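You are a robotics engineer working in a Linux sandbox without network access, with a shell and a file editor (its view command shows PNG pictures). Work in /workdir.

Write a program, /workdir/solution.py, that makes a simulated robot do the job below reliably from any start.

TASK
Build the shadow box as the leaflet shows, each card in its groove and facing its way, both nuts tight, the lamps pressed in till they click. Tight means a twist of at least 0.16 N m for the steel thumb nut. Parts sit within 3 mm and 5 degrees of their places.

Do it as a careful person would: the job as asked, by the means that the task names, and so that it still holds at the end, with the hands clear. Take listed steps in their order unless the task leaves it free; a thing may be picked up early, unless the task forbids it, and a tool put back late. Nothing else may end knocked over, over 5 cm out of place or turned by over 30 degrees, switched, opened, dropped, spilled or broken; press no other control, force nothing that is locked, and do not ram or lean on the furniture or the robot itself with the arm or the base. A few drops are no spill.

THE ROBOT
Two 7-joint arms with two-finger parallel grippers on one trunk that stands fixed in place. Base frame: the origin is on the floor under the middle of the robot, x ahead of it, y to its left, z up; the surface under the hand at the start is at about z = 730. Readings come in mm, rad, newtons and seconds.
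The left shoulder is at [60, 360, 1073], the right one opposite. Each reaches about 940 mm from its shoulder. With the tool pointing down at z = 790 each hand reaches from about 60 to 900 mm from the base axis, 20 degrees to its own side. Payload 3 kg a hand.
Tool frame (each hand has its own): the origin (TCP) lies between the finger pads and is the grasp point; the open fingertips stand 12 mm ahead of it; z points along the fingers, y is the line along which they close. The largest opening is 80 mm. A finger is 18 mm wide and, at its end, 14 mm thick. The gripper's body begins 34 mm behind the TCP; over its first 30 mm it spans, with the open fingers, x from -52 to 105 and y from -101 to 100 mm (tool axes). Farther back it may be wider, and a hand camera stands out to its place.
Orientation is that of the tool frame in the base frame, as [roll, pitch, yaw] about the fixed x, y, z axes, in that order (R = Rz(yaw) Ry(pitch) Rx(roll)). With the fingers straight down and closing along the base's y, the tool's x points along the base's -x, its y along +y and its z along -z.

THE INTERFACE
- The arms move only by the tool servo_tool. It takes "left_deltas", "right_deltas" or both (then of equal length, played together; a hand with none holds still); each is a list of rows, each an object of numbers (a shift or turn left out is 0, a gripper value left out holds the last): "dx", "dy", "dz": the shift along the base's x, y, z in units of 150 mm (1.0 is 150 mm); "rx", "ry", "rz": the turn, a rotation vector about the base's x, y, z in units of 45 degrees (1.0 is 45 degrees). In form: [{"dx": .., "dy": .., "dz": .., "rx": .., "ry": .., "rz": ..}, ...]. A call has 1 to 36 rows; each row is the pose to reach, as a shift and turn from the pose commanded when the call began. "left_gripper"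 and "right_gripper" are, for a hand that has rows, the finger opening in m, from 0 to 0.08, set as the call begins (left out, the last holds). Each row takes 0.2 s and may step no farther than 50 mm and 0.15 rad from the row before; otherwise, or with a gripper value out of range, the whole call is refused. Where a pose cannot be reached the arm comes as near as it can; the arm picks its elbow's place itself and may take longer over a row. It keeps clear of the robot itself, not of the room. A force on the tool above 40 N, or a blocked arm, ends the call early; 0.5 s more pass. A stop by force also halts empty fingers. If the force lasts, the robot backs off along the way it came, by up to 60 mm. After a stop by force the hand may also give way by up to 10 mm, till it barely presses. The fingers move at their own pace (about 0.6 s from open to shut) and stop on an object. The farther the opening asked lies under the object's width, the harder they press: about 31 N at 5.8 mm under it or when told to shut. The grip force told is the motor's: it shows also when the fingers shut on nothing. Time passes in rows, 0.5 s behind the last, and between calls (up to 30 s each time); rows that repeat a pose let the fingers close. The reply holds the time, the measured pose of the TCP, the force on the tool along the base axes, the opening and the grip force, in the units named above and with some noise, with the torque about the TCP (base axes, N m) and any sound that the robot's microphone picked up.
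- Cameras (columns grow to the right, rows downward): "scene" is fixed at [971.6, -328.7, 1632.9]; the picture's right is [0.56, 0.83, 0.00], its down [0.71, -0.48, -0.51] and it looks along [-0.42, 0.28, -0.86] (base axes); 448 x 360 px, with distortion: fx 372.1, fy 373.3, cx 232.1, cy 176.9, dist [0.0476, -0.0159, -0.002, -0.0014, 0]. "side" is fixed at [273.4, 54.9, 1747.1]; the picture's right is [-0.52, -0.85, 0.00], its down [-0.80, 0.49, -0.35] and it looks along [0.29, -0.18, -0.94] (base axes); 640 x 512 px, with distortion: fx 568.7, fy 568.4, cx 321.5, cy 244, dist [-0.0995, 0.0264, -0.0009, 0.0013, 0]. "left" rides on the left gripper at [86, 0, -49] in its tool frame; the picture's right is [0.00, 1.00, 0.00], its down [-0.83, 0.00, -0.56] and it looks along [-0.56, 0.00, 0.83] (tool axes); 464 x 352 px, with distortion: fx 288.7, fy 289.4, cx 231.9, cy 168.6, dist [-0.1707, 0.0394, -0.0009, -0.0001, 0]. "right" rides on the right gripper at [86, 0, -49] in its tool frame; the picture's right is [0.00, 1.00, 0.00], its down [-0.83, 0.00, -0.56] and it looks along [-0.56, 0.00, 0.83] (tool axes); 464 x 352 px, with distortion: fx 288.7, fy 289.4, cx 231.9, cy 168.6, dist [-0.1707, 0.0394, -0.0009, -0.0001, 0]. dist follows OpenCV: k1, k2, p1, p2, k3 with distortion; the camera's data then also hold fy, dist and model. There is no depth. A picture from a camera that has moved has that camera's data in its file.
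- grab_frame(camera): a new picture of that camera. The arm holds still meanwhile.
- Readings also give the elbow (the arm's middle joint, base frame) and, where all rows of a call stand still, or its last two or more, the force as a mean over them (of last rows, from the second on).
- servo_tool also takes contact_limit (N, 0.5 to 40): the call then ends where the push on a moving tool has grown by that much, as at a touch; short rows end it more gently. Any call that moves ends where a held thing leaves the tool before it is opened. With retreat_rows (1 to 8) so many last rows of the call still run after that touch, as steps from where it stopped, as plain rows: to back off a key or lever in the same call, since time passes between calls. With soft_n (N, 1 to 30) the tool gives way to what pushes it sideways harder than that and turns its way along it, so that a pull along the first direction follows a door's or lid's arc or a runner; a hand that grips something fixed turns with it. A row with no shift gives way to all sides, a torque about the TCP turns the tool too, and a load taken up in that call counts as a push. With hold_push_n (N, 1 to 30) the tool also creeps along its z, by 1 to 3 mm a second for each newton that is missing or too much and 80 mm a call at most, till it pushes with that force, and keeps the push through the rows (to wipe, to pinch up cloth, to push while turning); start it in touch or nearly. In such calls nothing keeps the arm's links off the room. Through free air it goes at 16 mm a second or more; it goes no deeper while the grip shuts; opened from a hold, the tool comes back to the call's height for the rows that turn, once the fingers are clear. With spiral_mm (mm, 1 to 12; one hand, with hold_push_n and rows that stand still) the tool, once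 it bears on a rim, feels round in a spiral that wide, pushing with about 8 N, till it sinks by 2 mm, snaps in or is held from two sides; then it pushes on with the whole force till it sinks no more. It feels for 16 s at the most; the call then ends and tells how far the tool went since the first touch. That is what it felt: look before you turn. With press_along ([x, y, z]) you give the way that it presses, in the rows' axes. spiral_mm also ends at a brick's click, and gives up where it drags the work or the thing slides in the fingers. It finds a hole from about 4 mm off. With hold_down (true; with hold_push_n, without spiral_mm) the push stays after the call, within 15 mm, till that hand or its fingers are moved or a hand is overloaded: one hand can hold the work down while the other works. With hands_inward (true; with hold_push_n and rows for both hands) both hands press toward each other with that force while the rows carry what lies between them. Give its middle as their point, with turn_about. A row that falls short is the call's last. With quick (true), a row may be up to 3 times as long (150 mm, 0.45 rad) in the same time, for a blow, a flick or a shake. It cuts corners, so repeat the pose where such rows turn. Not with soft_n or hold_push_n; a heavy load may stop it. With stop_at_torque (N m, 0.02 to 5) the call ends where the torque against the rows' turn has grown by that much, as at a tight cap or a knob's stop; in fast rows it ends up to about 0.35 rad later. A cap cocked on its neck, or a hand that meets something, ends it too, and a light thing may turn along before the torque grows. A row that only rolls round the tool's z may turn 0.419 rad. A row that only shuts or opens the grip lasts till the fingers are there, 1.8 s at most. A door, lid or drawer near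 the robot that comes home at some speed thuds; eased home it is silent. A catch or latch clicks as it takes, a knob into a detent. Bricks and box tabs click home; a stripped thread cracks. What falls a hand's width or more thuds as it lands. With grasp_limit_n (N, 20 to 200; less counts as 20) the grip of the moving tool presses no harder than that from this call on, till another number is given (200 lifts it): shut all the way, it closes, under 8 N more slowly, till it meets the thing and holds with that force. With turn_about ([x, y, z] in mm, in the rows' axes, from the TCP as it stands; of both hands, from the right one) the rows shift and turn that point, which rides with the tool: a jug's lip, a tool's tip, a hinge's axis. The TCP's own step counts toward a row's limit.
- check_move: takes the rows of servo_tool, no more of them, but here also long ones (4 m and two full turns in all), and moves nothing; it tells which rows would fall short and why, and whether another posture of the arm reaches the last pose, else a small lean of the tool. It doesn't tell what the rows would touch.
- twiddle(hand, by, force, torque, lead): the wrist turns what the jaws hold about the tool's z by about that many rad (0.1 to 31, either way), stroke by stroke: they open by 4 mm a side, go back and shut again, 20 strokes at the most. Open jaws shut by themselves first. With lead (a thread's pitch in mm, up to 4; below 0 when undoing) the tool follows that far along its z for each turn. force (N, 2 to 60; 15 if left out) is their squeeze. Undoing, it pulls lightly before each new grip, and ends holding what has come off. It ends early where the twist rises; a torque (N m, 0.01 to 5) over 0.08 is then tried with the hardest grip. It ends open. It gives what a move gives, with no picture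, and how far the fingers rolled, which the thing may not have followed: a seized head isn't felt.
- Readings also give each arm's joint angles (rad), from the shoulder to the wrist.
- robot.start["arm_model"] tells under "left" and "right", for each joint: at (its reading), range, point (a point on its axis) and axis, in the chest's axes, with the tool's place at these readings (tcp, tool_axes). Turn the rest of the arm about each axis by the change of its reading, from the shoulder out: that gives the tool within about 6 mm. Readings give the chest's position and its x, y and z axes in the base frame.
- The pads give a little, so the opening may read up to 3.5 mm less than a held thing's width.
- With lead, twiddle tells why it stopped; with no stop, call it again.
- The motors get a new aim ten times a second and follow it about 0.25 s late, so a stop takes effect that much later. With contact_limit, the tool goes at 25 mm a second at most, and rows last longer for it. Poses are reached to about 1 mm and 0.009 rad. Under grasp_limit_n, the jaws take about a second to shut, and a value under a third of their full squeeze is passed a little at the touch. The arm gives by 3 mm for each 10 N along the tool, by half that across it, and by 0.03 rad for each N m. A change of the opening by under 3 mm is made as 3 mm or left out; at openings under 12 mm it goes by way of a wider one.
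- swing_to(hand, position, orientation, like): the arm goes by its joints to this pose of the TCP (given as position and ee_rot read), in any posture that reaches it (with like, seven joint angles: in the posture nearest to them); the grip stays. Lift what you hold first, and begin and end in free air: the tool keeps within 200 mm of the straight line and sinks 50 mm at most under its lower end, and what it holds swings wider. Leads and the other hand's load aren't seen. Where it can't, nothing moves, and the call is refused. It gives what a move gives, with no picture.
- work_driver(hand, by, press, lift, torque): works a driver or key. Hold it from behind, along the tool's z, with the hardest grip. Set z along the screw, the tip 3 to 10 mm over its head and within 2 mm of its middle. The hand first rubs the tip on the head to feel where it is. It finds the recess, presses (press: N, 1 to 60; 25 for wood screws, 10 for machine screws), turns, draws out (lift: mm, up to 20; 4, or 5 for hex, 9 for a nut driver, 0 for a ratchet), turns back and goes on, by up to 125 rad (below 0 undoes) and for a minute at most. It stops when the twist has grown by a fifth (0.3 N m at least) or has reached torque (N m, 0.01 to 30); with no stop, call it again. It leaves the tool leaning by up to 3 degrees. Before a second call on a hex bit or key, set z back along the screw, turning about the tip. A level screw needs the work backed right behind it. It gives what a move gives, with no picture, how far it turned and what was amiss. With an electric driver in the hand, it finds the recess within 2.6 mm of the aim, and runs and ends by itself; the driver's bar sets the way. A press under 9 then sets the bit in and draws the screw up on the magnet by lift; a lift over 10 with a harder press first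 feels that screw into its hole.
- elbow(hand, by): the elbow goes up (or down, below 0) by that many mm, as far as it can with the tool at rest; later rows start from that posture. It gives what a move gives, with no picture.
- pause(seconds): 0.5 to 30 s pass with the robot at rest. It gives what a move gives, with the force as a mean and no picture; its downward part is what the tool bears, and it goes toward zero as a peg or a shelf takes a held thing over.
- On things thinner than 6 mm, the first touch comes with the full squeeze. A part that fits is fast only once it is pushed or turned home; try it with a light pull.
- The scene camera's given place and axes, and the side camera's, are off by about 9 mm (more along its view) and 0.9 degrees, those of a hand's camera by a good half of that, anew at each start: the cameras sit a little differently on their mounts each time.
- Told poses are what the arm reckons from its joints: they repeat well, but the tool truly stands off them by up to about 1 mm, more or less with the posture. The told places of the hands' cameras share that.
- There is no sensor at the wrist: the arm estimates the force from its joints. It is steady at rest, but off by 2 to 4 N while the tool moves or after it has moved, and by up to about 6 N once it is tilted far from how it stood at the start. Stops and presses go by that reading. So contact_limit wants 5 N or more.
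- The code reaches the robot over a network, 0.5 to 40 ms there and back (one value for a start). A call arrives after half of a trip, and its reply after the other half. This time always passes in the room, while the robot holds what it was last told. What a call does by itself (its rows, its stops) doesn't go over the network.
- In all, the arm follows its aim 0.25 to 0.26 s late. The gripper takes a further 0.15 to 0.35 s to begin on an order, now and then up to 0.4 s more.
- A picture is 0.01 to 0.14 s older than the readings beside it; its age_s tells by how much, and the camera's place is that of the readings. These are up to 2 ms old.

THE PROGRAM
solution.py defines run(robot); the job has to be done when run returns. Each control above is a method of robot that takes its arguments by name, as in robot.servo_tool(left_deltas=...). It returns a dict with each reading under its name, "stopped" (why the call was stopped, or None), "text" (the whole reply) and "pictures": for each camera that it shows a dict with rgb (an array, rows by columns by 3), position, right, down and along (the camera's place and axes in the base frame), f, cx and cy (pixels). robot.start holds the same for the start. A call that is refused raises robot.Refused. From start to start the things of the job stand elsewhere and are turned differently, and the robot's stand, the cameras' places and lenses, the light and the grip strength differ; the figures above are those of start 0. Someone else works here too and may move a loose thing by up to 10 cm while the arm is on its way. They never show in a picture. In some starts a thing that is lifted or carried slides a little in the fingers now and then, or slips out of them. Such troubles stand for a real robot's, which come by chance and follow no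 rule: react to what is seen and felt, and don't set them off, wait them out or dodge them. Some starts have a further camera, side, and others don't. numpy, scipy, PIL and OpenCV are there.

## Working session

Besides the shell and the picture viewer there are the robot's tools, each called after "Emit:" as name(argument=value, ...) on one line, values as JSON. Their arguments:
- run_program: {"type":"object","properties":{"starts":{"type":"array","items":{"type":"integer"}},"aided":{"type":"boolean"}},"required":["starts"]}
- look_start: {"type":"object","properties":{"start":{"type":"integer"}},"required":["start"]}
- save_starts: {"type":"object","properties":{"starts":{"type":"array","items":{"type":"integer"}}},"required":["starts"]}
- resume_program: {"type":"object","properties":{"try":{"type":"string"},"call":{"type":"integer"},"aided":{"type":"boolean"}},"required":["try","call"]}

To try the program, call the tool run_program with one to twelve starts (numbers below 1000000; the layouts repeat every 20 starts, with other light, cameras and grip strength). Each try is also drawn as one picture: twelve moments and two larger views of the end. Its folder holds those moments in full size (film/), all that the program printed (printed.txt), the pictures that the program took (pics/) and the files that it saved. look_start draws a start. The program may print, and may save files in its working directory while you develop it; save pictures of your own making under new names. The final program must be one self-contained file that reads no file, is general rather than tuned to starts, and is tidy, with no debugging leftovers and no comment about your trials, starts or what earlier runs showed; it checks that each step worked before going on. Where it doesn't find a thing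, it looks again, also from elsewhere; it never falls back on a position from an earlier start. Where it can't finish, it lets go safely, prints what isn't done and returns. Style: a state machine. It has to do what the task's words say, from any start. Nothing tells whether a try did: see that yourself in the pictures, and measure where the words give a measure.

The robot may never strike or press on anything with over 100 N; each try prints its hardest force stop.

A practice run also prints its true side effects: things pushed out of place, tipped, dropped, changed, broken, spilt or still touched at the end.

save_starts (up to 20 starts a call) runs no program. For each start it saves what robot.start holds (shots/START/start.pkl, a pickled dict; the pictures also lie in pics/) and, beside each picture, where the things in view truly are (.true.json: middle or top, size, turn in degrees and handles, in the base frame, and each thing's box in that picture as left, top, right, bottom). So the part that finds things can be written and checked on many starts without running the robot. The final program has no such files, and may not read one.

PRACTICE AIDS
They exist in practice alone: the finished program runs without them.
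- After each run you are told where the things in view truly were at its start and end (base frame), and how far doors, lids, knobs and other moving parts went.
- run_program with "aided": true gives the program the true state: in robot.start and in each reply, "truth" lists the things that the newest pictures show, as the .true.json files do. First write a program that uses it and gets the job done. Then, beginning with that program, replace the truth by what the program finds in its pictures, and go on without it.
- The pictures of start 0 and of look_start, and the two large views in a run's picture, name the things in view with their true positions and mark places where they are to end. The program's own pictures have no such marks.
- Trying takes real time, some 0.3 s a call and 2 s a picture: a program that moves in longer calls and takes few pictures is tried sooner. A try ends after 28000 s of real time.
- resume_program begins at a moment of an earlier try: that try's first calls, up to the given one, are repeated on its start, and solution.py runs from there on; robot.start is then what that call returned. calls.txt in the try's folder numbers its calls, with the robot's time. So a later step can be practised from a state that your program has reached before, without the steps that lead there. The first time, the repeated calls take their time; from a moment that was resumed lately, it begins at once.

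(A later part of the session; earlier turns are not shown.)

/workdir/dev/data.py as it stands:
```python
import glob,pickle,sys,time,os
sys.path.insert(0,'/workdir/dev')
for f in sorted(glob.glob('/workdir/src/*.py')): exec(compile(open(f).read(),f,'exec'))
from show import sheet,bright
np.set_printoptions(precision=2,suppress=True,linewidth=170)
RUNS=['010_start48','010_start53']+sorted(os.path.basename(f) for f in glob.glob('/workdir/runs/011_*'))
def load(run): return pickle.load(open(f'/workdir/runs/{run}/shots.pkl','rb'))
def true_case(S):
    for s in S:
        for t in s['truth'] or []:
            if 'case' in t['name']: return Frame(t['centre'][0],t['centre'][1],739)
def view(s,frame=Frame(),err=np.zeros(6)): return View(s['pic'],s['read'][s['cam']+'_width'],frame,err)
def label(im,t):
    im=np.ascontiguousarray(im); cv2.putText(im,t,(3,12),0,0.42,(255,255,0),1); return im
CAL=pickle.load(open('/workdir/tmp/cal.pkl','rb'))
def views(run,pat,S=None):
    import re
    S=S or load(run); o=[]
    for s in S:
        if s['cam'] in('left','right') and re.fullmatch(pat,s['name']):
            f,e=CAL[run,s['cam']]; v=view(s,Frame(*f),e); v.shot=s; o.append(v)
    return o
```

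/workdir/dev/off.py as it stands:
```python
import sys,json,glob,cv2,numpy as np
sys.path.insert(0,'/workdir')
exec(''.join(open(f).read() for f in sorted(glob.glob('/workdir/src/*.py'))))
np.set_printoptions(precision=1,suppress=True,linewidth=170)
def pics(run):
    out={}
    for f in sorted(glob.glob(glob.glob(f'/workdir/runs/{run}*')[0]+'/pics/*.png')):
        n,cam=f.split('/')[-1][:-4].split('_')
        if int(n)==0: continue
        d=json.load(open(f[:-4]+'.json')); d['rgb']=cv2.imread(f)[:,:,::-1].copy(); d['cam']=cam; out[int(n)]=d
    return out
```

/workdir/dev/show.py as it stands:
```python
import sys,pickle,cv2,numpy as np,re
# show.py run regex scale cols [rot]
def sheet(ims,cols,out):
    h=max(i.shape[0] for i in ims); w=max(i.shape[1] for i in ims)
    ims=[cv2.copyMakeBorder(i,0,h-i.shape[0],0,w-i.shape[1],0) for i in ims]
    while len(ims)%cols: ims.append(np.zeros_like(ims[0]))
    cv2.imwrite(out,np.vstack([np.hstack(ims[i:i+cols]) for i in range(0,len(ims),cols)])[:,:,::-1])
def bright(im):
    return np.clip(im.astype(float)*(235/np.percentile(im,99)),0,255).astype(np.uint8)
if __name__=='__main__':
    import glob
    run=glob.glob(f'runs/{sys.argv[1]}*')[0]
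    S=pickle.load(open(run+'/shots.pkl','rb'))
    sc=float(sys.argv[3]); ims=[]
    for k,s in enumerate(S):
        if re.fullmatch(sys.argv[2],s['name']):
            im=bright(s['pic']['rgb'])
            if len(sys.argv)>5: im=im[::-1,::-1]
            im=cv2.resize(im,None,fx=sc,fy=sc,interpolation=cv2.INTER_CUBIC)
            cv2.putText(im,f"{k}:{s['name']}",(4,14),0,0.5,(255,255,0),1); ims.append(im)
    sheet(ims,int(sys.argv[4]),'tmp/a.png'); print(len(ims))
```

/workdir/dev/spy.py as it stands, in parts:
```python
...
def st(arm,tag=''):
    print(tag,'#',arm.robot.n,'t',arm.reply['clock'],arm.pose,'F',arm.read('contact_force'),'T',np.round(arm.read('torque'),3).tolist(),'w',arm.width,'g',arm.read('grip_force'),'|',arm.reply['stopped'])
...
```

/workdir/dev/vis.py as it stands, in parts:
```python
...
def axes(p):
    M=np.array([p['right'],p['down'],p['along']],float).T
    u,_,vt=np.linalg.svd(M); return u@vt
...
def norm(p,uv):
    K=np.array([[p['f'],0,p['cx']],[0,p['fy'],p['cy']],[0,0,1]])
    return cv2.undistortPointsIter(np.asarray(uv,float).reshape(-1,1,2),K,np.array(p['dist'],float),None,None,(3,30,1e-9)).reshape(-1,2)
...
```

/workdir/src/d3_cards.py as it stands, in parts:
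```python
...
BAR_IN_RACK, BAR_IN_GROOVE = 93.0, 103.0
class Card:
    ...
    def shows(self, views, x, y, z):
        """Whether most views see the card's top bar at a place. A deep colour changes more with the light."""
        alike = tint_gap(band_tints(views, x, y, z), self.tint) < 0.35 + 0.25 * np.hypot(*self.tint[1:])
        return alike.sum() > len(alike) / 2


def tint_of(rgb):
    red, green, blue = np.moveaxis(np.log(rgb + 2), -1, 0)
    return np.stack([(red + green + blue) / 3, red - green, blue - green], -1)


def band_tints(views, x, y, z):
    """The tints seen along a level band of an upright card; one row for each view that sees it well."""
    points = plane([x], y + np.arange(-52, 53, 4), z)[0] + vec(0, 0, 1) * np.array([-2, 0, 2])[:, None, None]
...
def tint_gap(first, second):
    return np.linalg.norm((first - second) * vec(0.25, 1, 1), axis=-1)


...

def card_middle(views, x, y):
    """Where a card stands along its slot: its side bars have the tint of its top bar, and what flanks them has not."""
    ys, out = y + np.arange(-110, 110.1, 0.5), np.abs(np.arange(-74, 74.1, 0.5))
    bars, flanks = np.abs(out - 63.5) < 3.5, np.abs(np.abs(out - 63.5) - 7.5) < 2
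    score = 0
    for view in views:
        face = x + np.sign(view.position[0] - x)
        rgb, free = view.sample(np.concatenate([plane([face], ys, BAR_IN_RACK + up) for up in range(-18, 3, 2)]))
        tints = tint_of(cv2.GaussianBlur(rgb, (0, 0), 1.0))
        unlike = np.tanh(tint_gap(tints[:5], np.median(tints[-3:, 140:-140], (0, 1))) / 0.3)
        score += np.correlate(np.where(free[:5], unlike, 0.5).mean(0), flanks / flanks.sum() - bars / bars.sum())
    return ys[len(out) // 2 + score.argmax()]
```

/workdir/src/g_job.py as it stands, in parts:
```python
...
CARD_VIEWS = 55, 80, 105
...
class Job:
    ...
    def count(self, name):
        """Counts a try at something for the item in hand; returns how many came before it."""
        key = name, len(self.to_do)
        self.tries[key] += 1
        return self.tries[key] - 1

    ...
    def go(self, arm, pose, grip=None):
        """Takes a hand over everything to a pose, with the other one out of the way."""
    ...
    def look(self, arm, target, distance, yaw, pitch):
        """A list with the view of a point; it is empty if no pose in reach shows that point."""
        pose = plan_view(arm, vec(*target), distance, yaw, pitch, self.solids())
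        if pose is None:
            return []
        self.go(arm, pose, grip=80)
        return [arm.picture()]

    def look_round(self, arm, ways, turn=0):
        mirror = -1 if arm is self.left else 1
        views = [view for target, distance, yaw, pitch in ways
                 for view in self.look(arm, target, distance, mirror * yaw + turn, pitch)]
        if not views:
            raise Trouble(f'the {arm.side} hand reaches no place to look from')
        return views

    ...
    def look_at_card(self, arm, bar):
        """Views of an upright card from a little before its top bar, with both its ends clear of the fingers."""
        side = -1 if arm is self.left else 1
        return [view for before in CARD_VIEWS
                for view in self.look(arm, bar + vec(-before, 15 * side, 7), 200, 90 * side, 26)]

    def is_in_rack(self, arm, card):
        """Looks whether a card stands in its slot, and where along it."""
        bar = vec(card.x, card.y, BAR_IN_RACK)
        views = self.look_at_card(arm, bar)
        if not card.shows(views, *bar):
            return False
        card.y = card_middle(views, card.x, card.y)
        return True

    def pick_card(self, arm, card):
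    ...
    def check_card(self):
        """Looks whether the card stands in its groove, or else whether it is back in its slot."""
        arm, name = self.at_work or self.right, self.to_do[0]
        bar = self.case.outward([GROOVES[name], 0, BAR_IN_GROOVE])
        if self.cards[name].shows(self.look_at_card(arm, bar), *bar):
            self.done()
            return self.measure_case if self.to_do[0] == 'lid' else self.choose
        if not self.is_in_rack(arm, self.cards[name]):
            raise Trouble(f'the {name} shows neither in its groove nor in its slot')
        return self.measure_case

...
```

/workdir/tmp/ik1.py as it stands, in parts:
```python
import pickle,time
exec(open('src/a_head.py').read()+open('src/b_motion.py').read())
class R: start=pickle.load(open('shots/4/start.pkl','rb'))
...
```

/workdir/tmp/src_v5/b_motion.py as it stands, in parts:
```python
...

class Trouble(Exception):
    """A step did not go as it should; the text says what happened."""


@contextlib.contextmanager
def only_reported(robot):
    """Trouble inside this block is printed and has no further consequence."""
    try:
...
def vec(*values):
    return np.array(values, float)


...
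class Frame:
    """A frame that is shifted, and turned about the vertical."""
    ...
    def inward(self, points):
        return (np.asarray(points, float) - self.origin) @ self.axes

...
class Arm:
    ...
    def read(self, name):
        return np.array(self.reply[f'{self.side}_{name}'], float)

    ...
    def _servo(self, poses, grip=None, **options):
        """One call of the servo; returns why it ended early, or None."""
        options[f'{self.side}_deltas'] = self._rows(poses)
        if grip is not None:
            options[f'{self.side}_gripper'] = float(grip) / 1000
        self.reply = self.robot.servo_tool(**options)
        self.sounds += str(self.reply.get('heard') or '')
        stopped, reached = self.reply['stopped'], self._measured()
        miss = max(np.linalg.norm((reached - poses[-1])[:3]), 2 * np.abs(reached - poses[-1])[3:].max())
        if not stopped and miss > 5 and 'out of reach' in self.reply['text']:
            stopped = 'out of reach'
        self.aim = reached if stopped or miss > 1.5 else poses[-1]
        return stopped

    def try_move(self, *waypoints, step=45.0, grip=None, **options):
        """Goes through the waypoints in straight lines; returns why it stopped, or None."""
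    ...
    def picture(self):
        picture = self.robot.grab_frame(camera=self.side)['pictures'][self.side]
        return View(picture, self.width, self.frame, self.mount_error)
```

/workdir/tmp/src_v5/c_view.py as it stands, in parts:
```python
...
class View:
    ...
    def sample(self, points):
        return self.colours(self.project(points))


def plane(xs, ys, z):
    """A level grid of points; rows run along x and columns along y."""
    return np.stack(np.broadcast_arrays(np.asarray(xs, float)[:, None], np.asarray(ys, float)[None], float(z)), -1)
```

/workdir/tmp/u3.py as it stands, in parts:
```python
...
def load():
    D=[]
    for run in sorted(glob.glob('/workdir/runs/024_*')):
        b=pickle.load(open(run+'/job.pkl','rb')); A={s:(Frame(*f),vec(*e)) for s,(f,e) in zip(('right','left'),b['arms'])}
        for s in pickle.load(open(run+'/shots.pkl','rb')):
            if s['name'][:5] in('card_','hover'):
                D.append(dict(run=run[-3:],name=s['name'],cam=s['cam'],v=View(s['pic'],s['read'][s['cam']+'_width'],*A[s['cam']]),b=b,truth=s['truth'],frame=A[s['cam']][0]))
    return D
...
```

```bash
cd /workdir; grep -n "TROUBLE" runs/026_start408/states.txt | head -3; n=$(grep -n "TROUBLE" runs/026_start408/states.txt | head -1 | cut -d: -f1); sed -n "$((n-14)),$((n+24))p" runs/026_start408/states.txt | cut -c1-190
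```

```text
294:   > TROUBLE take_card the right arm stopped: stopped in row 3 (right hand): the held thing left the tool; the commanded pose is now the measured one
304:   > TROUBLE check_card the right arm stopped: out of reach
312:   > TROUBLE check_card the right arm stopped: out of reach
      402 servo r t488.4 [237.8, 335.3, 959.1] w79.9 F[1.5, -1.9, 0.0]  
   > ex the right arm stopped: out of reach
      403 servo r t491.4 [455.0, 302.3, 957.1] w79.9 F[1.8, -2.2, 0.9]  
      405 servo r t492.8 [430.4, 301.1, 956.3] w79.9 F[-0.2, -1.4, -0.5]  
      407 servo r t494.3 [406.1, 318.2, 958.8] w79.9 F[0.5, -0.4, 0.8]  
      409 servo r t497.1 [361.2, 137.8, 966.3] w79.9 F[-2.1, -2.7, 0.9]  
      411 servo r t499.0 [337.1, 136.4, 966.3] w79.9 F[-1.5, -1.7, -0.3]  
      413 servo r t500.2 [312.3, 136.2, 965.5] w79.9 F[2.1, -0.3, 0.6]  
414 t500 real885 take_card ['red card']
   > take right [-143.  215.   92.   90.    0.    0.] w 2 o 20 room -20.0
      415 servo r t503.2 [294.7, 309.7, 861.7] w20.1 F[0.3, -1.2, 2.5]  
      416 servo r t504.9 [295.1, 309.7, 832.4] w20.1 F[0.8, 0.2, 0.4]  
      417 servo r t506.6 [295.1, 309.7, 832.0] w2.0 F[0.2, 0.2, 0.7]  
      418 servo r t507.8 [295.2, 309.4, 861.6] w0.0 F[0.1, -0.8, -2.3]  stopped in row 3 (right hand): the held thing left the tool; the commanded pose is now the measured one
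   > TROUBLE take_card the right arm stopped: stopped in row 3 (right hand): the held thing left the tool; the commanded pose is now the measured one
      419 servo r t509.5 [295.3, 309.4, 861.6] w20.1 F[0.0, -0.9, -2.2]  
      420 servo r t510.4 [294.9, 309.0, 924.6] w20.1 F[2.3, -2.1, -1.1]  
420 t510 real911 check_card ['red card']
      421 servo r t513.1 [347.4, 136.9, 965.6] w79.9 F[0.9, 0.1, -0.1]  
      423 servo r t514.3 [323.0, 135.6, 966.2] w79.9 F[-0.3, -0.9, -1.4]  
      425 servo r t515.5 [297.8, 136.4, 965.9] w79.9 F[0.6, 0.5, 1.0]  
   > tint -35 0.0 103.0 [1.78, 2.54, 2.42]
      427 servo r t517.6 [239.2, 335.2, 958.0] w79.9 F[1.7, -1.0, -0.2]  
      429 servo r t518.8 [236.5, 335.4, 958.5] w79.9 F[3.1, -1.7, -1.6]  
   > TROUBLE check_card the right arm stopped: out of reach
429 t519 real924 check_card ['red card']
      430 servo r t520.9 [347.8, 136.5, 965.7] w79.9 F[-0.1, -1.0, -0.8]  
      432 servo r t522.1 [322.7, 136.1, 966.6] w79.9 F[-0.1, -1.2, -0.2]  
      434 servo r t523.3 [297.6, 136.1, 965.7] w79.9 F[2.2, -1.8, 1.0]  
   > tint -35 0.0 103.0 [1.72, 2.51, 1.96]
      436 servo r t525.4 [239.4, 335.5, 958.6] w79.9 F[-0.4, 0.2, 1.1]  
      438 servo r t526.6 [236.7, 335.1, 958.4] w79.9 F[0.5, -0.3, 0.8]  
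   > TROUBLE check_card the right arm stopped: out of reach
438 t527 real936 check_card ['red card']
      439 servo r t528.7 [347.0, 135.8, 966.3] w79.9 F[-1.0, -0.8, -1.7]  
      441 servo r t529.9 [322.2, 136.5, 966.3] w79.9 F[1.5, -3.2, -0.6]  
      443 servo r t531.2 [297.0, 136.6, 966.6] w79.9 F[1.5, 0.0, -1.3]  
   > tint -35 0.0 103.0 [1.74, 2.59, 2.22]
      445 servo r t533.3 [239.4, 334.4, 959.0] w79.9 F[-0.1, -2.1, 0.3]  
```

```bash
cd /workdir; n=$(grep -n "TROUBLE" runs/026_start411/states.txt | head -1 | cut -d: -f1); sed -n "$((n-52)),$((n+12))p" runs/026_start411/states.txt | cut -c1-130; grep -h inhand runs/026_*/states.txt
```

```text
      447 servo r t549.8 [239.9, 153.2, 955.0] w79.7 F[0.9, 0.0, 3.2]  
      449 servo r t552.7 [505.2, 154.1, 955.7] w79.7 F[0.8, -1.7, 0.7]  
      451 servo r t554.0 [480.6, 153.0, 955.8] w79.7 F[2.3, -0.4, 0.1]  
      453 servo r t555.2 [455.7, 153.5, 955.8] w79.7 F[1.7, 0.5, 2.4]  
      455 servo r t557.9 [411.7, -60.9, 965.7] w79.7 F[-0.1, -1.2, 1.8]  
      457 servo r t559.9 [386.2, -61.8, 965.2] w79.7 F[1.9, -1.1, 2.4]  
      459 servo r t561.1 [361.5, -61.8, 965.0] w79.7 F[2.6, -1.0, 2.1]  
460 t561 real1058 take_card ['red card']
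      461 servo r t563.3 [289.7, 153.8, 955.8] w79.7 F[2.2, -2.3, 2.2]  
      463 servo r t564.6 [264.7, 153.8, 955.0] w79.7 F[3.1, 0.2, 2.2]  
      465 servo r t565.9 [239.7, 153.4, 955.1] w79.7 F[2.3, 0.3, 2.5]  
   > tint -143 215.0 93.0 [0.91, 0.63, 0.6]
   > take right [-143.   205.5   92.    90.     0.     0. ] w 2 o 20 room -20.0
      467 servo r t569.0 [343.9, 101.4, 860.5] w20.4 F[0.2, -2.3, 2.2]  
      468 servo r t570.7 [344.6, 101.7, 830.5] w20.4 F[0.4, -2.3, 2.6]  
      469 servo r t572.4 [344.7, 101.8, 830.6] w2.0 F[0.2, -2.2, 2.4]  
      470 servo r t573.6 [344.9, 101.1, 861.1] w1.4 F[-0.9, 0.3, -0.8]  
      471 servo r t574.7 [344.3, 101.1, 975.1] w0.8 F[-0.8, 0.0, 0.2]  
471 t575 real1088 insert_card ['red card']
      472 servo r t577.3 [452.0, -104.5, 954.1] w0.8 F[1.3, -5.6, 7.1]  
      473 servo r t578.8 [452.8, -104.6, 949.2] w0.8 F[-0.7, -0.2, 0.8]  stopped in row 5 (right hand): the force on the tool chan
      474 servo r t580.1 [453.2, -103.9, 947.9] w0.8 F[-0.5, -1.9, 2.1]  stopped in row 3 (right hand): the force on the tool chan
      475 servo r t581.2 [451.8, -101.9, 952.0] w0.8 F[1.7, -2.2, 0.6]  
      476 servo r t582.5 [452.0, -102.0, 948.4] w0.8 F[1.4, -1.1, 3.4]  stopped in row 3 (right hand): the force on the tool chang
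      477 servo r t583.5 [452.3, -102.1, 948.3] w0.8 F[1.3, -1.9, 3.1]  stopped in row 3 (right hand): the force on the tool chang
      478 servo r t584.8 [452.1, -104.7, 952.0] w0.8 F[1.4, 0.5, 1.3]  
      479 servo r t586.1 [451.8, -104.1, 947.8] w0.8 F[1.2, -0.3, 2.8]  stopped in row 4 (right hand): the force on the tool chang
      480 servo r t587.3 [452.2, -104.5, 947.3] w0.7 F[1.4, 0.3, 1.7]  stopped in row 3 (right hand): the force on the tool change
      481 servo r t588.4 [451.5, -99.9, 951.2] w0.7 F[0.9, -0.7, 2.0]  
      482 servo r t589.6 [451.9, -100.4, 947.6] w0.7 F[-0.7, 0.9, 3.8]  stopped in row 3 (right hand): the force on the tool chang
      483 servo r t590.8 [452.4, -100.5, 947.5] w0.7 F[-0.7, -0.4, 3.3]  stopped in row 3 (right hand): the force on the tool chan
      484 servo r t591.9 [451.7, -106.3, 951.7] w0.7 F[0.5, 0.2, -1.1]  
      485 servo r t593.3 [452.1, -106.1, 946.8] w0.7 F[1.8, -0.5, 0.0]  stopped in row 4 (right hand): the force on the tool chang
      486 servo r t594.4 [452.9, -106.6, 946.3] w0.7 F[2.5, -0.8, 1.5]  stopped in row 3 (right hand): the force on the tool chang
      487 servo r t595.5 [450.9, -98.6, 950.1] w0.7 F[1.8, -1.7, 1.5]  
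      488 servo r t596.9 [451.8, -99.1, 947.3] w0.7 F[0.1, -0.2, 2.3]  stopped in row 4 (right hand): the force on the tool change
      489 servo r t598.0 [452.7, -99.2, 947.4] w0.7 F[-1.2, 0.7, 2.2]  stopped in row 3 (right hand): the force on the tool change
      490 servo r t599.1 [451.6, -107.3, 951.0] w0.7 F[1.5, 0.8, 1.8]  
      491 servo r t600.5 [451.7, -107.5, 946.0] w0.7 F[1.9, -0.6, 3.7]  stopped in row 4 (right hand): the force on the tool chang
      492 servo r t601.6 [451.9, -107.7, 945.8] w0.7 F[1.6, -0.4, 3.7]  stopped in row 3 (right hand): the force on the tool chang
      493 servo r t602.8 [451.9, -96.9, 950.0] w0.7 F[0.4, -2.3, 1.9]  
      494 servo r t603.9 [452.1, -97.3, 947.9] w0.7 F[0.4, 0.2, 2.6]  stopped in row 3 (right hand): the force on the tool changed
      495 servo r t605.0 [452.2, -96.9, 947.7] w0.7 F[-0.3, 0.6, 1.7]  stopped in row 3 (right hand): the force on the tool change
      496 servo r t606.1 [453.1, -109.8, 951.2] w0.7 F[1.2, 0.5, 1.0]  
      497 servo r t607.6 [452.7, -110.2, 944.8] w0.7 F[1.8, -0.1, 1.5]  stopped in row 5 (right hand): the force on the tool chang
      498 servo r t608.7 [452.7, -110.3, 944.7] w0.7 F[0.2, 0.2, 0.9]  stopped in row 3 (right hand): the force on the tool change
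      499 servo r t609.9 [451.5, -95.7, 948.9] w0.7 F[1.3, -2.4, 1.5]  
      500 servo r t611.1 [452.4, -95.9, 947.5] w0.7 F[1.3, -1.3, 1.8]  stopped in row 3 (right hand): the force on the tool change
      501 servo r t612.2 [452.5, -95.9, 947.4] w0.7 F[0.7, -0.5, 2.1]  stopped in row 3 (right hand): the force on the tool change
      502 servo r t613.3 [452.2, -111.0, 951.1] w0.7 F[1.1, -0.9, 2.8]  
      503 servo r t614.9 [452.1, -110.9, 944.3] w0.7 F[1.8, -1.0, 3.6]  stopped in row 5 (right hand): the force on the tool chang
      504 servo r t616.0 [452.3, -110.5, 944.3] w0.7 F[1.8, -1.3, 4.0]  stopped in row 3 (right hand): the force on the tool chang
   > TROUBLE insert_card what is held does not go down to its place
   > down [-143.   205.5   92.    90.     0.     0. ]
      505 servo r t619.1 [343.9, 102.3, 872.9] w0.7 F[0.3, -0.8, 2.5]  
      506 servo r t620.8 [344.4, 102.6, 856.2] w0.7 F[2.0, 1.3, 2.7]  stopped in row 5 (right hand): the force on the tool changed
      507 servo r t621.8 [344.6, 101.8, 855.6] w0.7 F[-0.2, 0.8, 0.9]  stopped in row 2 (right hand): the force on the tool change
      508 servo r t623.0 [345.1, 102.3, 860.2] w0.7 F[0.3, -1.3, 0.0]  
      509 servo r t624.2 [345.0, 102.7, 855.1] w0.7 F[0.1, -0.1, 1.9]  stopped in row 3 (right hand): the force on the tool change
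      510 servo r t625.2 [345.7, 103.5, 855.2] w0.7 F[-0.3, 2.0, 2.8]  stopped in row 2 (right hand): the force on the tool change
      511 servo r t626.4 [343.7, 101.0, 858.9] w0.7 F[1.4, 0.3, 0.8]  
      512 servo r t627.6 [343.9, 101.7, 854.1] w0.7 F[0.7, -0.1, 0.8]  stopped in row 3 (right hand): the force on the tool change
      513 servo r t628.6 [343.5, 101.4, 853.4] w0.7 F[0.3, 0.7, -0.2]  stopped in row 3 (right hand): the force on the tool change
      514 servo r t629.8 [346.2, 101.9, 857.7] w0.8 F[-1.9, 0.5, 0.9]  
      515 servo r t631.0 [346.8, 102.0, 852.1] w0.8 F[0.0, -0.5, -0.3]  stopped in row 4 (right hand): the force on the tool chang
   > inhand [([2.3, 0.4], 0.59), ([1.4, -0.2], 0.95), ([0.7, 0.9], 0.91), ([1.0, -0.8], 0.85)]
   > inhand [([0.8, 0.2], 0.22), ([-0.1, -0.4], 0.9), ([-0.6, 0.9], 0.89), ([-1.3, -0.8], 0.95)]
   > inhand [([-0.7, 1.1], 0.13), ([-0.6, 0.6], 0.88), ([-1.4, 1.8], 0.0), ([-1.5, -0.1], 0.93)]
   > inhand [([2.2, 1.2], 0.14), ([2.1, 0.5], 0.96), ([1.4, 1.7], 0.03), ([1.3, -0.2], 0.86)]
   > inhand [([1.6, 0.4], 0.32), ([0.1, -0.0], 0.9), ([-0.3, 0.9], 0.86), ([-1.0, -0.8], 0.96)]
   > inhand [([0.2, 0.5], 0.31), ([-0.8, -0.9], 0.96), ([-1.4, 1.9], 0.33), ([-2.2, -1.5], 0.87)]
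   > inhand [([-0.4, -0.1], 0.95), ([-1.4, -0.5], 0.9), ([-2.6, 0.4], 0.87), ([-1.9, -1.0], 0.96)]
```

```bash
cd /workdir; cat > tmp/v2.py <<'E'
import pickle,glob,numpy as np,collections
R=[dict(r,run=f[9:17]) for f in sorted(glob.glob('runs/026_*/tints.pkl')) for r in pickle.load(open(f,'rb'))]
gap=lambda r: np.linalg.norm((r['rows']-r['ref'])*[.25,1,1],axis=-1)
names=list(dict.fromkeys(r['name'] for r in R))
for n in names:
    sat=np.mean([np.hypot(*r['ref'][1:]) for r in R if r['name']==n])
    s=f'{n:11s} sat{sat:.2f} tol{.35+.25*sat:.2f} '
    for w in('groove1','slot1','groove0','slot0'):
        for a in('left','right'):
            g=[np.sort(gap(r))[len(r['rows'])//2] for r in R if r['name']==n and r['what']==w and r['arm']==a and len(r['rows'])]
            s+=f"| {w if a=='left' else ''} {a[0]} {(max if w[-1]=='1' else min)(g):.2f} "
    print(s)
print(collections.Counter((r['what'],r['arm'],len(r['rows'])) for r in R))
E
python3 tmp/v2.py
```

```text
blue card   sat0.71 tol0.53 | groove1 l 0.13 |  r 0.16 | slot1 l 0.11 |  r 0.19 | groove0 l 1.19 |  r 1.22 | slot0 l 0.81 |  r 0.84 
gold card   sat0.88 tol0.57 | groove1 l 0.07 |  r 0.10 | slot1 l 0.05 |  r 0.12 | groove0 l 1.44 |  r 1.35 | slot0 l 0.77 |  r 0.72 
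grey card   sat0.03 tol0.36 | groove1 l 0.07 |  r 0.07 | slot1 l 0.06 |  r 0.08 | groove0 l 0.51 |  r 0.51 | slot0 l 0.13 |  r 0.10 
teal card   sat1.15 tol0.64 | groove1 l 0.19 |  r 0.23 | slot1 l 0.26 |  r 0.32 | groove0 l 1.14 |  r 1.14 | slot0 l 1.19 |  r 1.17 
green card  sat0.86 tol0.56 | groove1 l 0.10 |  r 0.12 | slot1 l 0.09 |  r 0.17 | groove0 l 0.68 |  r 0.61 | slot0 l 0.86 |  r 0.85 
red card    sat1.32 tol0.68 | groove1 l 0.24 |  r 0.29 | slot1 l 0.55 |  r 0.76 | groove0 l 1.73 |  r 1.92 | slot0 l 1.18 |  r 1.22 
white card  sat0.09 tol0.37 | groove1 l 0.11 |  r 0.08 | slot1 l 0.12 |  r 0.10 | groove0 l 0.82 |  r 0.71 | slot0 l 0.05 |  r 0.04 
pane        sat0.05 tol0.36 | groove1 l 0.06 |  r 0.06 | slot1 l 0.07 |  r 0.08 | groove0 l 0.70 |  r 0.72 | slot0 l 0.07 |  r 0.09 
Counter({('groove0', 'right', 3): 46, ('groove0', 'left', 3): 46, ('slot1', 'left', 3): 46, ('slot0', 'left', 3): 45, ('groove1', 'left', 3): 45, ('groove1', 'right', 3): 45, ('slot1', 'right', 3): 36, ('slot0', 'right', 3): 36, ('slot1', 'right', 2): 6, ('slot0', 'right', 2): 6})
```

```bash
cd /workdir; cat > tmp/v3.py <<'E'
exec(open('/workdir/dev/data.py').read())
run='026_start411'
S=load(run); st=pickle.load(open(f'runs/{run}/states.pkl','rb'))
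b=[s for s in st if s['n']<=461][-1]['blob']; f,e=b['arms'][0]; Fr=Frame(*f); e=np.array(e)
V=[view(s,Fr,e) for s in S if s['n'] in(462,464,466)]
for s in S:
    if s['n'] in (462,): print([(Fr.inward(t['centre']),t['tilt'],t['yaw']) for t in s['truth'] if 'red' in t['name']])
print(card_middle(V,-143,215),[card_middle([v],-143,215) for v in V])
rows=[]
for v in V:
    g=np.stack([plane([-144],np.arange(320,110,-.5),z)[0] for z in np.arange(105,55,-.5)])
    rgb,fr=v.sample(g); rows.append((rgb*(0.5+0.5*fr[...,None])).astype(np.uint8))
top=np.hstack([v.rgb.astype(np.uint8) for v in V]); bot=np.hstack([np.pad(r,((0,0),(22,22),(0,0))) for r in rows])
cv2.imwrite('tmp/a.png',np.vstack([top,bot])[...,::-1])
E
python3 tmp/v3.py; grep -n "red card\|tint -143" runs/026_start411/states.txt | head -20; cat tmp/u3.py tmp/u7.py
```

```text
[(array([-141.57,  212.29,   49.63]), 1, -90.0)]
205.5 [np.float64(205.0), np.float64(210.0), np.float64(234.5)]
324:460 t561 real1058 take_card ['red card']
328:   > tint -143 215.0 93.0 [0.91, 0.63, 0.6]
335:471 t575 real1088 insert_card ['red card']
406:539 t658 real1455 check_card ['red card']
414:   > tint -143 205.5 93.0 [0.11, 0.22, 0.32]
415:551 t668 real1469 measure_case ['red card']
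422:561 t680 real1488 take_card ['red card']
426:   > tint -143 214.0 93.0 [0.09, 0.18, 0.29]
433:572 t694 real1517 insert_card ['red card']
439:577 t705 real1552 check_card ['red card']
exec(open('/workdir/dev/off.py').read())
import pickle
sys.path.insert(0,'/workdir/dev'); from show import sheet,bright
def load():
    D=[]
    for run in sorted(glob.glob('/workdir/runs/024_*')):
        b=pickle.load(open(run+'/job.pkl','rb')); A={s:(Frame(*f),vec(*e)) for s,(f,e) in zip(('right','left'),b['arms'])}
        for s in pickle.load(open(run+'/shots.pkl','rb')):
            if s['name'][:5] in('card_','hover'):
                D.append(dict(run=run[-3:],name=s['name'],cam=s['cam'],v=View(s['pic'],s['read'][s['cam']+'_width'],*A[s['cam']]),b=b,truth=s['truth'],frame=A[s['cam']][0]))
    return D
if __name__=='__main__':
    D=load(); ims=[]
    for d in D:
        if d['name'][:5]=='hover':
            lid=Frame(*d['b']['lid']); f,n=fit_lid(d['v'],lid,3)
            t=[t for t in d['truth'] if 'lid' in t['name']]
            print(d['run'],d['name'],n,lid.inward(f.origin),round(f.yaw-lid.yaw,1),[round(fit_hole(d['v'],lid.outward([x,y,0]),r,3)[1],2) for x,y,r in LID_HOLES],t and lid.inward(d['frame'].inward(t[0]['centre'])),
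                  [fit_lid(d['v'],lid.moved(0,dy,0,0),3)[1] for dy in (-35,-20,-10,-6,6,10,20,35)])
            if len(ims)<2: ims.append(bright(d['v'].rgb))
    for d in D:
        if d['run']=='215' and d['cam']=='left' and d['name'] in('card_white card_105','card_pane_55','card_pane_80','card_blue card_105'): ims.append(bright(d['v'].rgb))
    sheet(ims,3,'/workdir/tmp/a.png')
exec(open('/workdir/tmp/u3.py').read().split("if __name__")[0])
import collections
D=[d for d in load() if d['name'][:4]=='card']; G=collections.defaultdict(list)
for d in D: G[d['run'],d['cam'],d['name'].split('_')[1]].append(d)
E=collections.defaultdict(list); T=collections.defaultdict(list)
for (run,cam,name),ds in G.items():
    d=ds[0]; x,tint=d['b']['cards'][name][:2]
    t=[t for t in d['truth'] if name.split()[0] in t['name'] and ('card' in t['name'] or 'pane' in t['name'])]
    ty=d['frame'].inward(t[0]['centre'])[1] if t else 215
    for off in (0,30,-30): E[name].append(card_middle([q['v'] for q in ds],x,215+off)-ty)
    c=Card(x,vec(*tint)); T[name].append(c.shows([q['v'] for q in ds],x,215,93))
for k in E: print(k,len(E[k]),round(np.median(np.abs(E[k])),1),np.sort(np.abs(E[k]))[-4:],all(T[k]))
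# the old pictures of 215
P=pics('022_start215'); o,y,el,*_=pickle.load(open('/workdir/tmp/c215.pkl','rb'))
print([card_middle([View(P[n],80,Frame(*o,y),el)],-71.,215.) for n in (234,265,282,311,328,357,374,402,420,448,466)])
```

View /workdir/tmp/a.png

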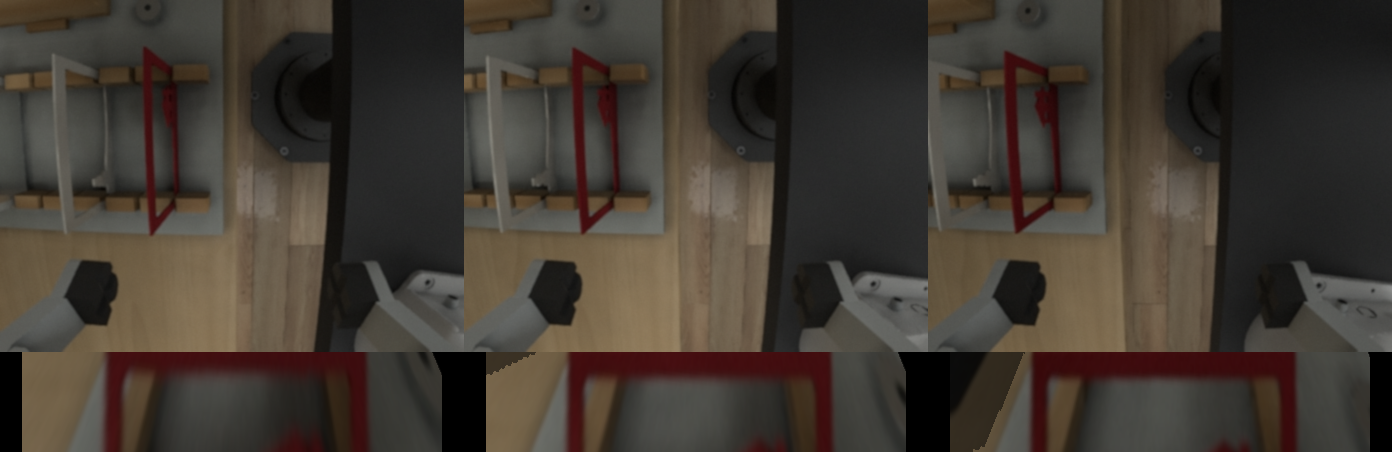

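```bash
cd /workdir
cat > tmp/v4.py <<'E'
exec(open('/workdir/dev/data.py').read())
def slots():
    out=[]
    for run in sorted(os.path.basename(f) for f in glob.glob('/workdir/runs/026_*')):
        S=load(run); st=pickle.load(open(f'/workdir/runs/{run}/states.pkl','rb')); b=st[-1]['blob']
        A={s:(Frame(*f),vec(*e)) for s,(f,e) in zip(('right','left'),b['arms'])}
        S=[s for s in S if 'card' in s['name'] or 'lid' in s['name'] or 'pane' in s['name']]
        V=[view(s,*A[s['cam']]) for s in S]
        T=[v.position+v.axes[:,2]*(100-v.position[2])/v.axes[2,2] for v in V]
        k=0
        while k+2<len(V):
            ok=all(abs(T[k+i][1]-215)<32 and abs(T[k+i][0]-T[k][0]+25*i)<6 and S[k+i]['cam']==S[k]['cam'] for i in range(3))
            if not ok: k+=1; continue
            name=min(b['cards'],key=lambda n:abs(b['cards'][n][0]-T[k][0]-55)); x,tint=b['cards'][name][:2]
            t=[A[S[k]['cam']][0].inward(t['centre']) for s in S[k:k+3] for t in s['truth'] if name.split()[0] in t['name'] and ('card' in t['name'] or 'pane' in t['name'])]
            t=[p for p in t if p[1]>150]
            out.append(dict(run=run[-3:],cam=S[k]['cam'],name=name,x=x,tint=vec(*tint),V=V[k:k+3],y=t[0][1] if t else None,n=S[k]['n'])); k+=3
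    return out
E
cat > tmp/v5.py <<'E'
exec(open('/workdir/tmp/v4.py').read())
import collections
def fit(views,x,y,leans):
    ys, out = y + np.arange(-110, 110.1, 0.5), np.abs(np.arange(-74, 74.1, 0.5))
    bars, flanks = np.abs(out - 63.5) < 3.5, np.abs(np.abs(out - 63.5) - 7.5) < 2
    sc=[]
    for lean in leans:
        score = 0
        for view in views:
            face = x + lean + np.sign(view.position[0] - x)
            rgb, free = view.sample(np.concatenate([plane([face], ys, BAR_IN_RACK + up) for up in range(-18, 3, 2)]))
            tints = tint_of(cv2.GaussianBlur(rgb, (0, 0), 1.0))
            unlike = np.tanh(tint_gap(tints[:5], np.median(tints[-3:, 140:-140], (0, 1))) / 0.3)
            score += np.correlate(np.where(free[:5], unlike, 0.5).mean(0), flanks / flanks.sum() - bars / bars.sum())
        sc.append(score/len(views))
    sc=np.array(sc); i,j=np.unravel_index(sc.argmax(),sc.shape)
    return leans[i],ys[len(out)//2+j],sc[i,j]
D=slots(); print(len(D))
for leans in ([0],np.arange(-4,4.1,1)):
    R=collections.defaultdict(lambda:collections.defaultdict(list))
    for d in D:
        for dx in (0,-2.5,2.5) if d['y'] and d['name']!='red card' else (0,):
            l,y,s=fit(d['V'],d['x']+dx,215,leans); r=R[d['name']]
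            g=np.median(tint_gap(band_tints(d['V'],d['x']+dx+l,y,93),d['tint']))
            if d['y']: r['err'].append(abs(y-d['y'])); r['s1'].append(s); r['g1'].append(g); r['l'].append(l+dx)
            else: r['s0'].append(s); r['g0'].append(g)
    for n,r in R.items(): print(f"{n:11s} n{len(r['err'])} err",np.sort(r['err'])[-3:],'present score>=',np.sort(r['s1'])[:2],'gap<=',round(max(r['g1']),2),'absent score<=',np.sort(r['s0'])[-2:],'gap>=',round(min(r['g0']),2),'lean',np.percentile(r['l'],[5,50,95]))
    print()
E
python3 tmp/v5.py
```

```text
186
blue card   n36 err [ 6.46 32.28 33.14] present score>= [0.04 0.04] gap<= 0.15 absent score<= [0.31 0.35] gap>= 0.79 lean [-2.5  0.   2.5]
gold card   n42 err [31.24 32.26 32.79] present score>= [0.06 0.09] gap<= 0.5 absent score<= [0.3  0.31] gap>= 0.69 lean [-2.5  0.   2.5]
grey card   n39 err [3.58 3.86 4.08] present score>= [0.15 0.19] gap<= 0.18 absent score<= [0.32 0.33] gap>= 0.12 lean [-2.5  0.   2.5]
teal card   n30 err [10.54 10.7  29.8 ] present score>= [0.08 0.09] gap<= 1.08 absent score<= [0.31 0.31] gap>= 1.16 lean [-2.5  0.   2.5]
green card  n42 err [28.55 31.16 33.32] present score>= [0.07 0.08] gap<= 0.81 absent score<= [0.33 0.34] gap>= 0.82 lean [-2.5  0.   2.5]
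red card    n17 err [ 6.79  6.79 10.53] present score>= [0.07 0.07] gap<= 0.7 absent score<= [0.3 0.3] gap>= 1.21 lean [0. 0. 0.]
white card  n33 err [4.08 4.15 4.2 ] present score>= [0.13 0.15] gap<= 0.16 absent score<= [0.31 0.32] gap>= 0.04 lean [-2.5  0.   2.5]
pane        n30 err [22.81 25.86 26.86] present score>= [0.1  0.11] gap<= 0.12 absent score<= [0.3 0.3] gap>= 0.08 lean [-2.5  0.   2.5]

blue card   n36 err [2.43 2.93 2.93] present score>= [0.21 0.21] gap<= 0.15 absent score<= [0.31 0.35] gap>= 0.8 lean [0.88 1.5  2.62]
gold card   n42 err [2.26 2.26 2.26] present score>= [0.57 0.57] gap<= 0.15 absent score<= [0.31 0.32] gap>= 0.7 lean [-0.5  0.5  1.5]
grey card   n39 err [3.58 3.58 3.58] present score>= [0.42 0.43] gap<= 0.09 absent score<= [0.34 0.34] gap>= 0.13 lean [-1.05  0.5   0.55]
teal card   n30 err [3.2 3.2 3.2] present score>= [0.58 0.59] gap<= 0.26 absent score<= [0.32 0.32] gap>= 1.15 lean [0.   0.5  1.77]
green card  n42 err [2.88 3.38 3.38] present score>= [0.61 0.62] gap<= 0.15 absent score<= [0.34 0.34] gap>= 0.82 lean [0.  0.5 1.5]
red card    n17 err [2.26 2.4  2.53] present score>= [0.61 0.61] gap<= 0.25 absent score<= [0.31 0.31] gap>= 1.2 lean [0. 1. 4.]
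white card  n33 err [3.45 3.45 3.45] present score>= [0.34 0.34] gap<= 0.12 absent score<= [0.32 0.32] gap>= 0.05 lean [-1.2 -0.5  0.2]
pane        n30 err [2.82 2.82 2.82] present score>= [0.25 0.25] gap<= 0.08 absent score<= [0.3 0.3] gap>= 0.08 lean [-1.5  -0.5   0.27]
```

```bash
cd /workdir; n=$(grep -n "TROUBLE" runs/025_start201/states.txt | head -1 | cut -d: -f1); sed -n "$((n-7)),$((n+22))p" runs/025_start201/states.txt | cut -c1-150; echo; for d in runs/02[56]_*; do echo -n "$(basename $d): "; grep -A4 "insert_card \[" $d/states.txt | grep -o " w[0-9.]* " | sort | uniq -c | awk '{printf "%s x%s ",$2,$1}'; echo; done | cut -c1-170; echo; grep -h -A3 "> top" runs/025_*/states.txt | grep -o " w0[0-9.]* " | sort | uniq -c
```

```text
   > take right [-35. 215.  92.  90.   0.   0.] w 2 o 20 room -20.0
      106 servo r t178.3 [454.2, 163.3, 861.5] w20.3 F[-0.5, 1.6, 0.6]  
      107 elbow r t179.4 [454.4, 163.1, 861.7] w20.3 F[-0.5, 1.8, 0.6]  
      108 servo r t181.1 [454.5, 162.3, 832.0] w20.3 F[0.2, 1.3, 1.4]  
      109 servo r t182.8 [454.3, 162.5, 831.9] w2.0 F[-0.1, 1.7, 1.5]  
      110 servo r t183.9 [454.2, 162.3, 861.3] w0.6 F[0.2, 1.6, 0.6]  
      111 servo r t185.8 [454.7, 163.0, 974.2] w0.6 F[-1.4, 1.3, 0.9]  
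   > TROUBLE take_card the fingers stand 0.6 mm apart on a thing of 2 mm
      112 servo r t187.5 [454.7, 163.1, 974.4] w19.7 F[-1.3, 1.2, 1.5] thud 
112 t188 real383 check_card ['teal card']
      113 servo r t190.1 [401.9, -10.0, 965.7] w80.0 F[-0.5, 0.4, 1.6]  
   > tint -7 0.0 103.0 [1.19]
      115 servo r t192.0 [374.9, 205.4, 955.1] w80.0 F[0.0, -0.3, 0.5]  
      117 servo r t193.3 [399.7, 205.0, 955.1] w80.0 F[-0.5, 1.0, 0.2]  
      119 servo r t194.7 [349.6, 205.3, 955.5] w80.0 F[0.6, -0.3, 1.9]  
   > tint -35 215.0 93.0 [0.25, 0.38, 0.17]
120 t195 real392 measure_case ['teal card']
      121 servo r t197.9 [508.2, -48.2, 980.7] w80.0 F[-2.3, 0.4, 1.1]  
      123 servo r t200.2 [447.0, -94.5, 969.3] w80.0 F[0.3, 1.0, 1.0]  
      125 servo r t202.4 [490.6, -42.7, 981.0] w80.0 F[-1.2, 0.1, 1.3]  
      127 servo r t204.5 [507.7, -95.4, 974.5] w80.0 F[0.6, 1.6, 0.7]  
      129 servo r t206.7 [482.4, -50.7, 980.6] w80.0 F[0.9, 0.2, 0.4]  
   > edges [488.9 -53.4 739. ] -0.3 [-3.1  5.7  3.1  2.9  2.7  3.4] 0.8
130 t207 real408 take_card ['teal card']
      131 servo r t209.6 [374.0, 204.7, 955.6] w80.0 F[0.3, -0.9, 1.0]  
      133 servo r t210.9 [399.0, 205.2, 954.9] w80.0 F[-1.7, 0.1, 1.8]  
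      135 servo r t212.2 [349.0, 204.4, 954.7] w80.0 F[0.4, 0.9, 0.7]  
   > tint -35 216.0 93.0 [0.22, 0.38, 0.13]
   > take right [-35. 216.  92.  90.   0.   0.] w 2 o 20 room -20.0
      137 servo r t215.3 [454.5, 163.9, 861.5] w19.4 F[0.3, 1.7, 0.5]  

025_start113: w14.0 x8 w2.0 x24 
025_start201: w13.9 x8 w2.0 x24 
025_start208: w14.0 x8 w2.0 x24 
025_start215: w0.0 x1 w1.9 x19 w14.1 x5 w19.8 x1 
025_start231: w14.1 x8 w2.1 x24 
025_start240: w14.0 x8 w2.0 x24 
025_start251: w14.0 x8 w2.0 x24 
025_start253: w14.1 x8 w2.0 x24 
025_start255: w14.0 x8 w2.0 x24 
025_start257: w1.9 x24 w14.1 x8 
026_start400: w14.0 x8 w2.0 x24 
026_start402: w14.1 x7 w2.1 x25 
026_start408: w13.9 x5 w2.0 x15 
026_start411: w0.8 x4 w14.0 x8 w2.0 x24 
026_start415: w1.9 x24 w14.1 x8 
026_start419: w14.0 x8 w2.0 x24 

     51  w0.0 
```

```bash
cd /workdir; python3 - <<'E'
def edit(p,*pairs):
    s=open(p).read()
    for a,b in pairs:
        assert s.count(a)==1,(s.count(a),a); s=s.replace(a,b)
    open(p,'w').write(s)
edit('src/b_motion.py',('''class Trouble(Exception):
    """A step did not go as it should; the text says what happened."""
''','''class Trouble(Exception):
    """A step did not go as it should; the text says what happened."""


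class OutOfReach(Trouble):
    """An arm came only near the pose it was sent to."""
'''),
('''        if not stopped and miss > 5 and 'out of reach' in self.reply['text']:
            stopped = 'out of reach'
        self.aim = reached if stopped or miss > 1.5 else poses[-1]
''','''        self.aim = reached if stopped or miss > 1.5 else poses[-1]
        if not stopped and miss > 5 and 'out of reach' in self.reply['text']:
            raise OutOfReach(f'the {self.side} arm does not reach its goal')
'''))
edit('src/d3_cards.py',('< 0.35 + 0.25 * np.hypot','< 0.3 + 0.15 * np.hypot'),
('''        return alike.sum() > len(alike) / 2
''','''        return alike.sum() > len(alike) / 2

    def find_in_slot(self, views):
        """Whether the card is seen in its slot, where it may lean a little; notes how far along the slot it stands."""
        _, x, y = max(match_side_bars(views, self.x + lean, self.y) for lean in range(-4, 5))
        if not self.shows(views, x, y, BAR_IN_RACK):
            return False
        self.y = y
        return True
'''),
('''def card_middle(views, x, y):
    """Where a card stands along its slot: its side bars have the tint of its top bar, and what flanks them has not."""
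''','''def match_side_bars(views, x, y):
    """The best score for a card in the rack with its top at x, and that card's x and y.

    Its side bars have the tint of its top bar, and what flanks them has not.
    """
'''),
('    return ys[len(out) // 2 + score.argmax()]','    return score.max(), x, ys[len(out) // 2 + score.argmax()]'))
edit('src/g_job.py',('''        self.go(arm, pose, grip=80)
        return [arm.picture()]''','''        with contextlib.suppress(OutOfReach):
            self.go(arm, pose, grip=80)
        return [arm.picture()]'''),
('''        side = -1 if arm is self.left else 1
        return [view for before in CARD_VIEWS
                for view in self.look(arm, bar + vec(-before, 15 * side, 7), 200, 90 * side, 26)]
''','''        aside = -15 if arm is self.left else 15
        return self.look_round(arm, [(bar + vec(-before, aside, 7), 200, 90, 26) for before in CARD_VIEWS])
'''),
('''        """Looks whether a card stands in its slot, and where along it."""
        bar = vec(card.x, card.y, BAR_IN_RACK)
        views = self.look_at_card(arm, bar)
        if not card.shows(views, *bar):
            return False
        card.y = card_middle(views, card.x, card.y)
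        return True
''','''        return card.find_in_slot(self.look_at_card(arm, vec(card.x, card.y, BAR_IN_RACK)))
'''),
('''        """Looks whether the card stands in its groove, or else whether it is back in its slot."""
        arm, name = self.at_work or self.right, self.to_do[0]
''','''        """Looks whether the card stands in its groove, or else in its slot; the hands take turns at this."""
        arm, name = self.arms[((self.at_work is self.left) + min(self.count('card'), 1)) % 2], self.to_do[0]
'''))
E
cat > solution.py <<'E'
import numpy as np
def run(robot):
    s=robot.start
    for h in('left','right'): print(h,s[h+'_position'],s[h+'_width'],s[h+'_grip_force'],s[h+'_contact_force'],s[h+'_torque'])
    for c in('right','scene'):
        o=robot.grab_frame(camera=c)
        print(c,[(t['name'],t['centre'],t['tilt'],t['yaw']) for t in o['truth'] if ('card' in t['name']) and t['centre'][2]>810])
    for g in (0,):
        o=robot.servo_tool(right_deltas=[{}]*6,right_gripper=g); print(o['right_width'],o['right_grip_force'],o['text'])
E
```

```text
(no output)
```

Emit:
resume_program(try="runs/025_start201", call=111, aided=true)

```text
start 201: the program ran to its end; ended at 188 s after 3 calls; force stops 0; side effects: sb teal is still touched; picture: runs/027_start201/film.png
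truly, at the start (base frame, mm): clear pane middle [525.0, 160.0, 789.0], turned -90.0 degrees; white scene card middle [417.0, 160.0, 789.0], turned -90.0 degrees; red scene card middle [345.0, 160.0, 789.0], turned -90.0 degrees; green scene card middle [561.0, 160.0, 789.0], turned -90.0 degrees; teal scene card middle [453.0, 160.0, 789.0], turned -90.0 degrees; grey scene card middle [381.0, 160.0, 789.0], turned -90.0 degrees; gold scene card middle [489.0, 160.0, 789.0], turned -90.0 degrees; blue scene card middle [597.0, 160.0, 789.0], turned -90.0 degrees; shadow box lid middle [548.0, -270.0, 751.0], turned -90.0 degrees; steel thumb nut middle [324.0, -285.0, 745.0], turned -98.0 degrees; push-in lamp middle [369.0, -158.0, 750.0], turned -9.0 degrees; steel thumb nut middle [379.0, -59.0, 745.0], turned 3.0 degrees; push-in lamp middle [367.0, -303.0, 750.0], turned -24.0 degrees; orange peg stamp middle [654.0, -412.0, 758.0], turned -90.0 degrees; shadow box case middle [488.0, -55.0, 803.0], turned -90.0 degrees; green peg stamp middle [654.0, -465.0, 758.0], turned -90.0 degrees
truly, at the end (base frame, mm): clear pane middle [525.0, 160.0, 789.0], turned -90.0 degrees; white scene card middle [417.0, 160.0, 789.0], turned -90.0 degrees; red scene card middle [345.0, 160.0, 789.0], turned -90.0 degrees; green scene card middle [561.0, 160.0, 789.0], turned -90.0 degrees; teal scene card middle [455.0, 162.0, 915.0], turned -90.0 degrees; grey scene card middle [495.0, -55.0, 799.0], turned -90.0 degrees; gold scene card middle [509.0, -55.0, 799.0], turned -90.0 degrees; blue scene card middle [523.0, -55.0, 799.0], turned -90.0 degrees; shadow box lid middle [548.0, -270.0, 751.0], turned -90.0 degrees; steel thumb nut middle [324.0, -285.0,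 745.0], turned -98.0 degrees; push-in lamp middle [369.0, -158.0, 750.0], turned -9.0 degrees; steel thumb nut middle [379.0, -59.0, 745.0], turned 3.0 degrees; push-in lamp middle [367.0, -303.0, 750.0], turned -24.0 degrees; shadow box case middle [488.0, -55.0, 803.0], turned -90.0 degrees; shadow box project board middle [577.0, -55.0, 749.0], turned -90.0 degrees; shadow box leaflet middle [756.0, -55.0, 872.0], turned -90.0 degrees
left [449.8, 519.7, 1099.8] 80.0 0.0 [-1.0, -0.8, 0.8] [0.15, -0.19, 0.09]
right [454.6, 162.8, 974.4] 0.6 42.0 [-1.4, 1.3, 0.9] [-0.13, -0.19, 0.15]
right [('teal scene card', [454.0, 162.0, 914.0], 0, -90.0)]
scene [('teal scene card', [454.0, 162.0, 914.0], 0, -90.0)]
0.6 41.5 clock: 187.6
left_position: [449.9, 519.8, 1099.7]
left_ee_rot: [-3.14, -0.002, 3.14]
left_contact_force: [-1.0, -0.7, 0.7]
left_mean force: [-0.9, -0.72, 0.72]
left_torque: [0.16, -0.19, 0.09]
left_width: 80.0
left_grip_force: 0.0
left_joint angles: [0.016, -0.435, -0.365, 2.414, -0.166, 1.145, -0.25]
left_elbow: [-2.9, 390.0, 1392.0]
right_position: [454.6, 163.0, 974.7]
right_ee_rot: [-3.14, 0.005, -1.574]
right_contact_force: [-1.1, 1.2, 1.4]
right_mean force: [-1.2, 1.16, 1.37]
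right_torque: [-0.1, -0.16, 0.14]
right_width: 0.6
right_grip_force: 41.5
right_joint angles: [0.607, 0.438, 0.36, 1.754, -0.18, 0.977, -0.532]
right_elbow: [211.1, -220.0, 1327.0]
right joints allow a turn about the tool's z of: [2.793, -3.491]
chest position: [-0.1, 0.0, 1073.1]
chest axes: [[1.0, 0.0, 0.0], [0.0, 1.0, 0.0], [0.0, 0.0, 1.0]]
```

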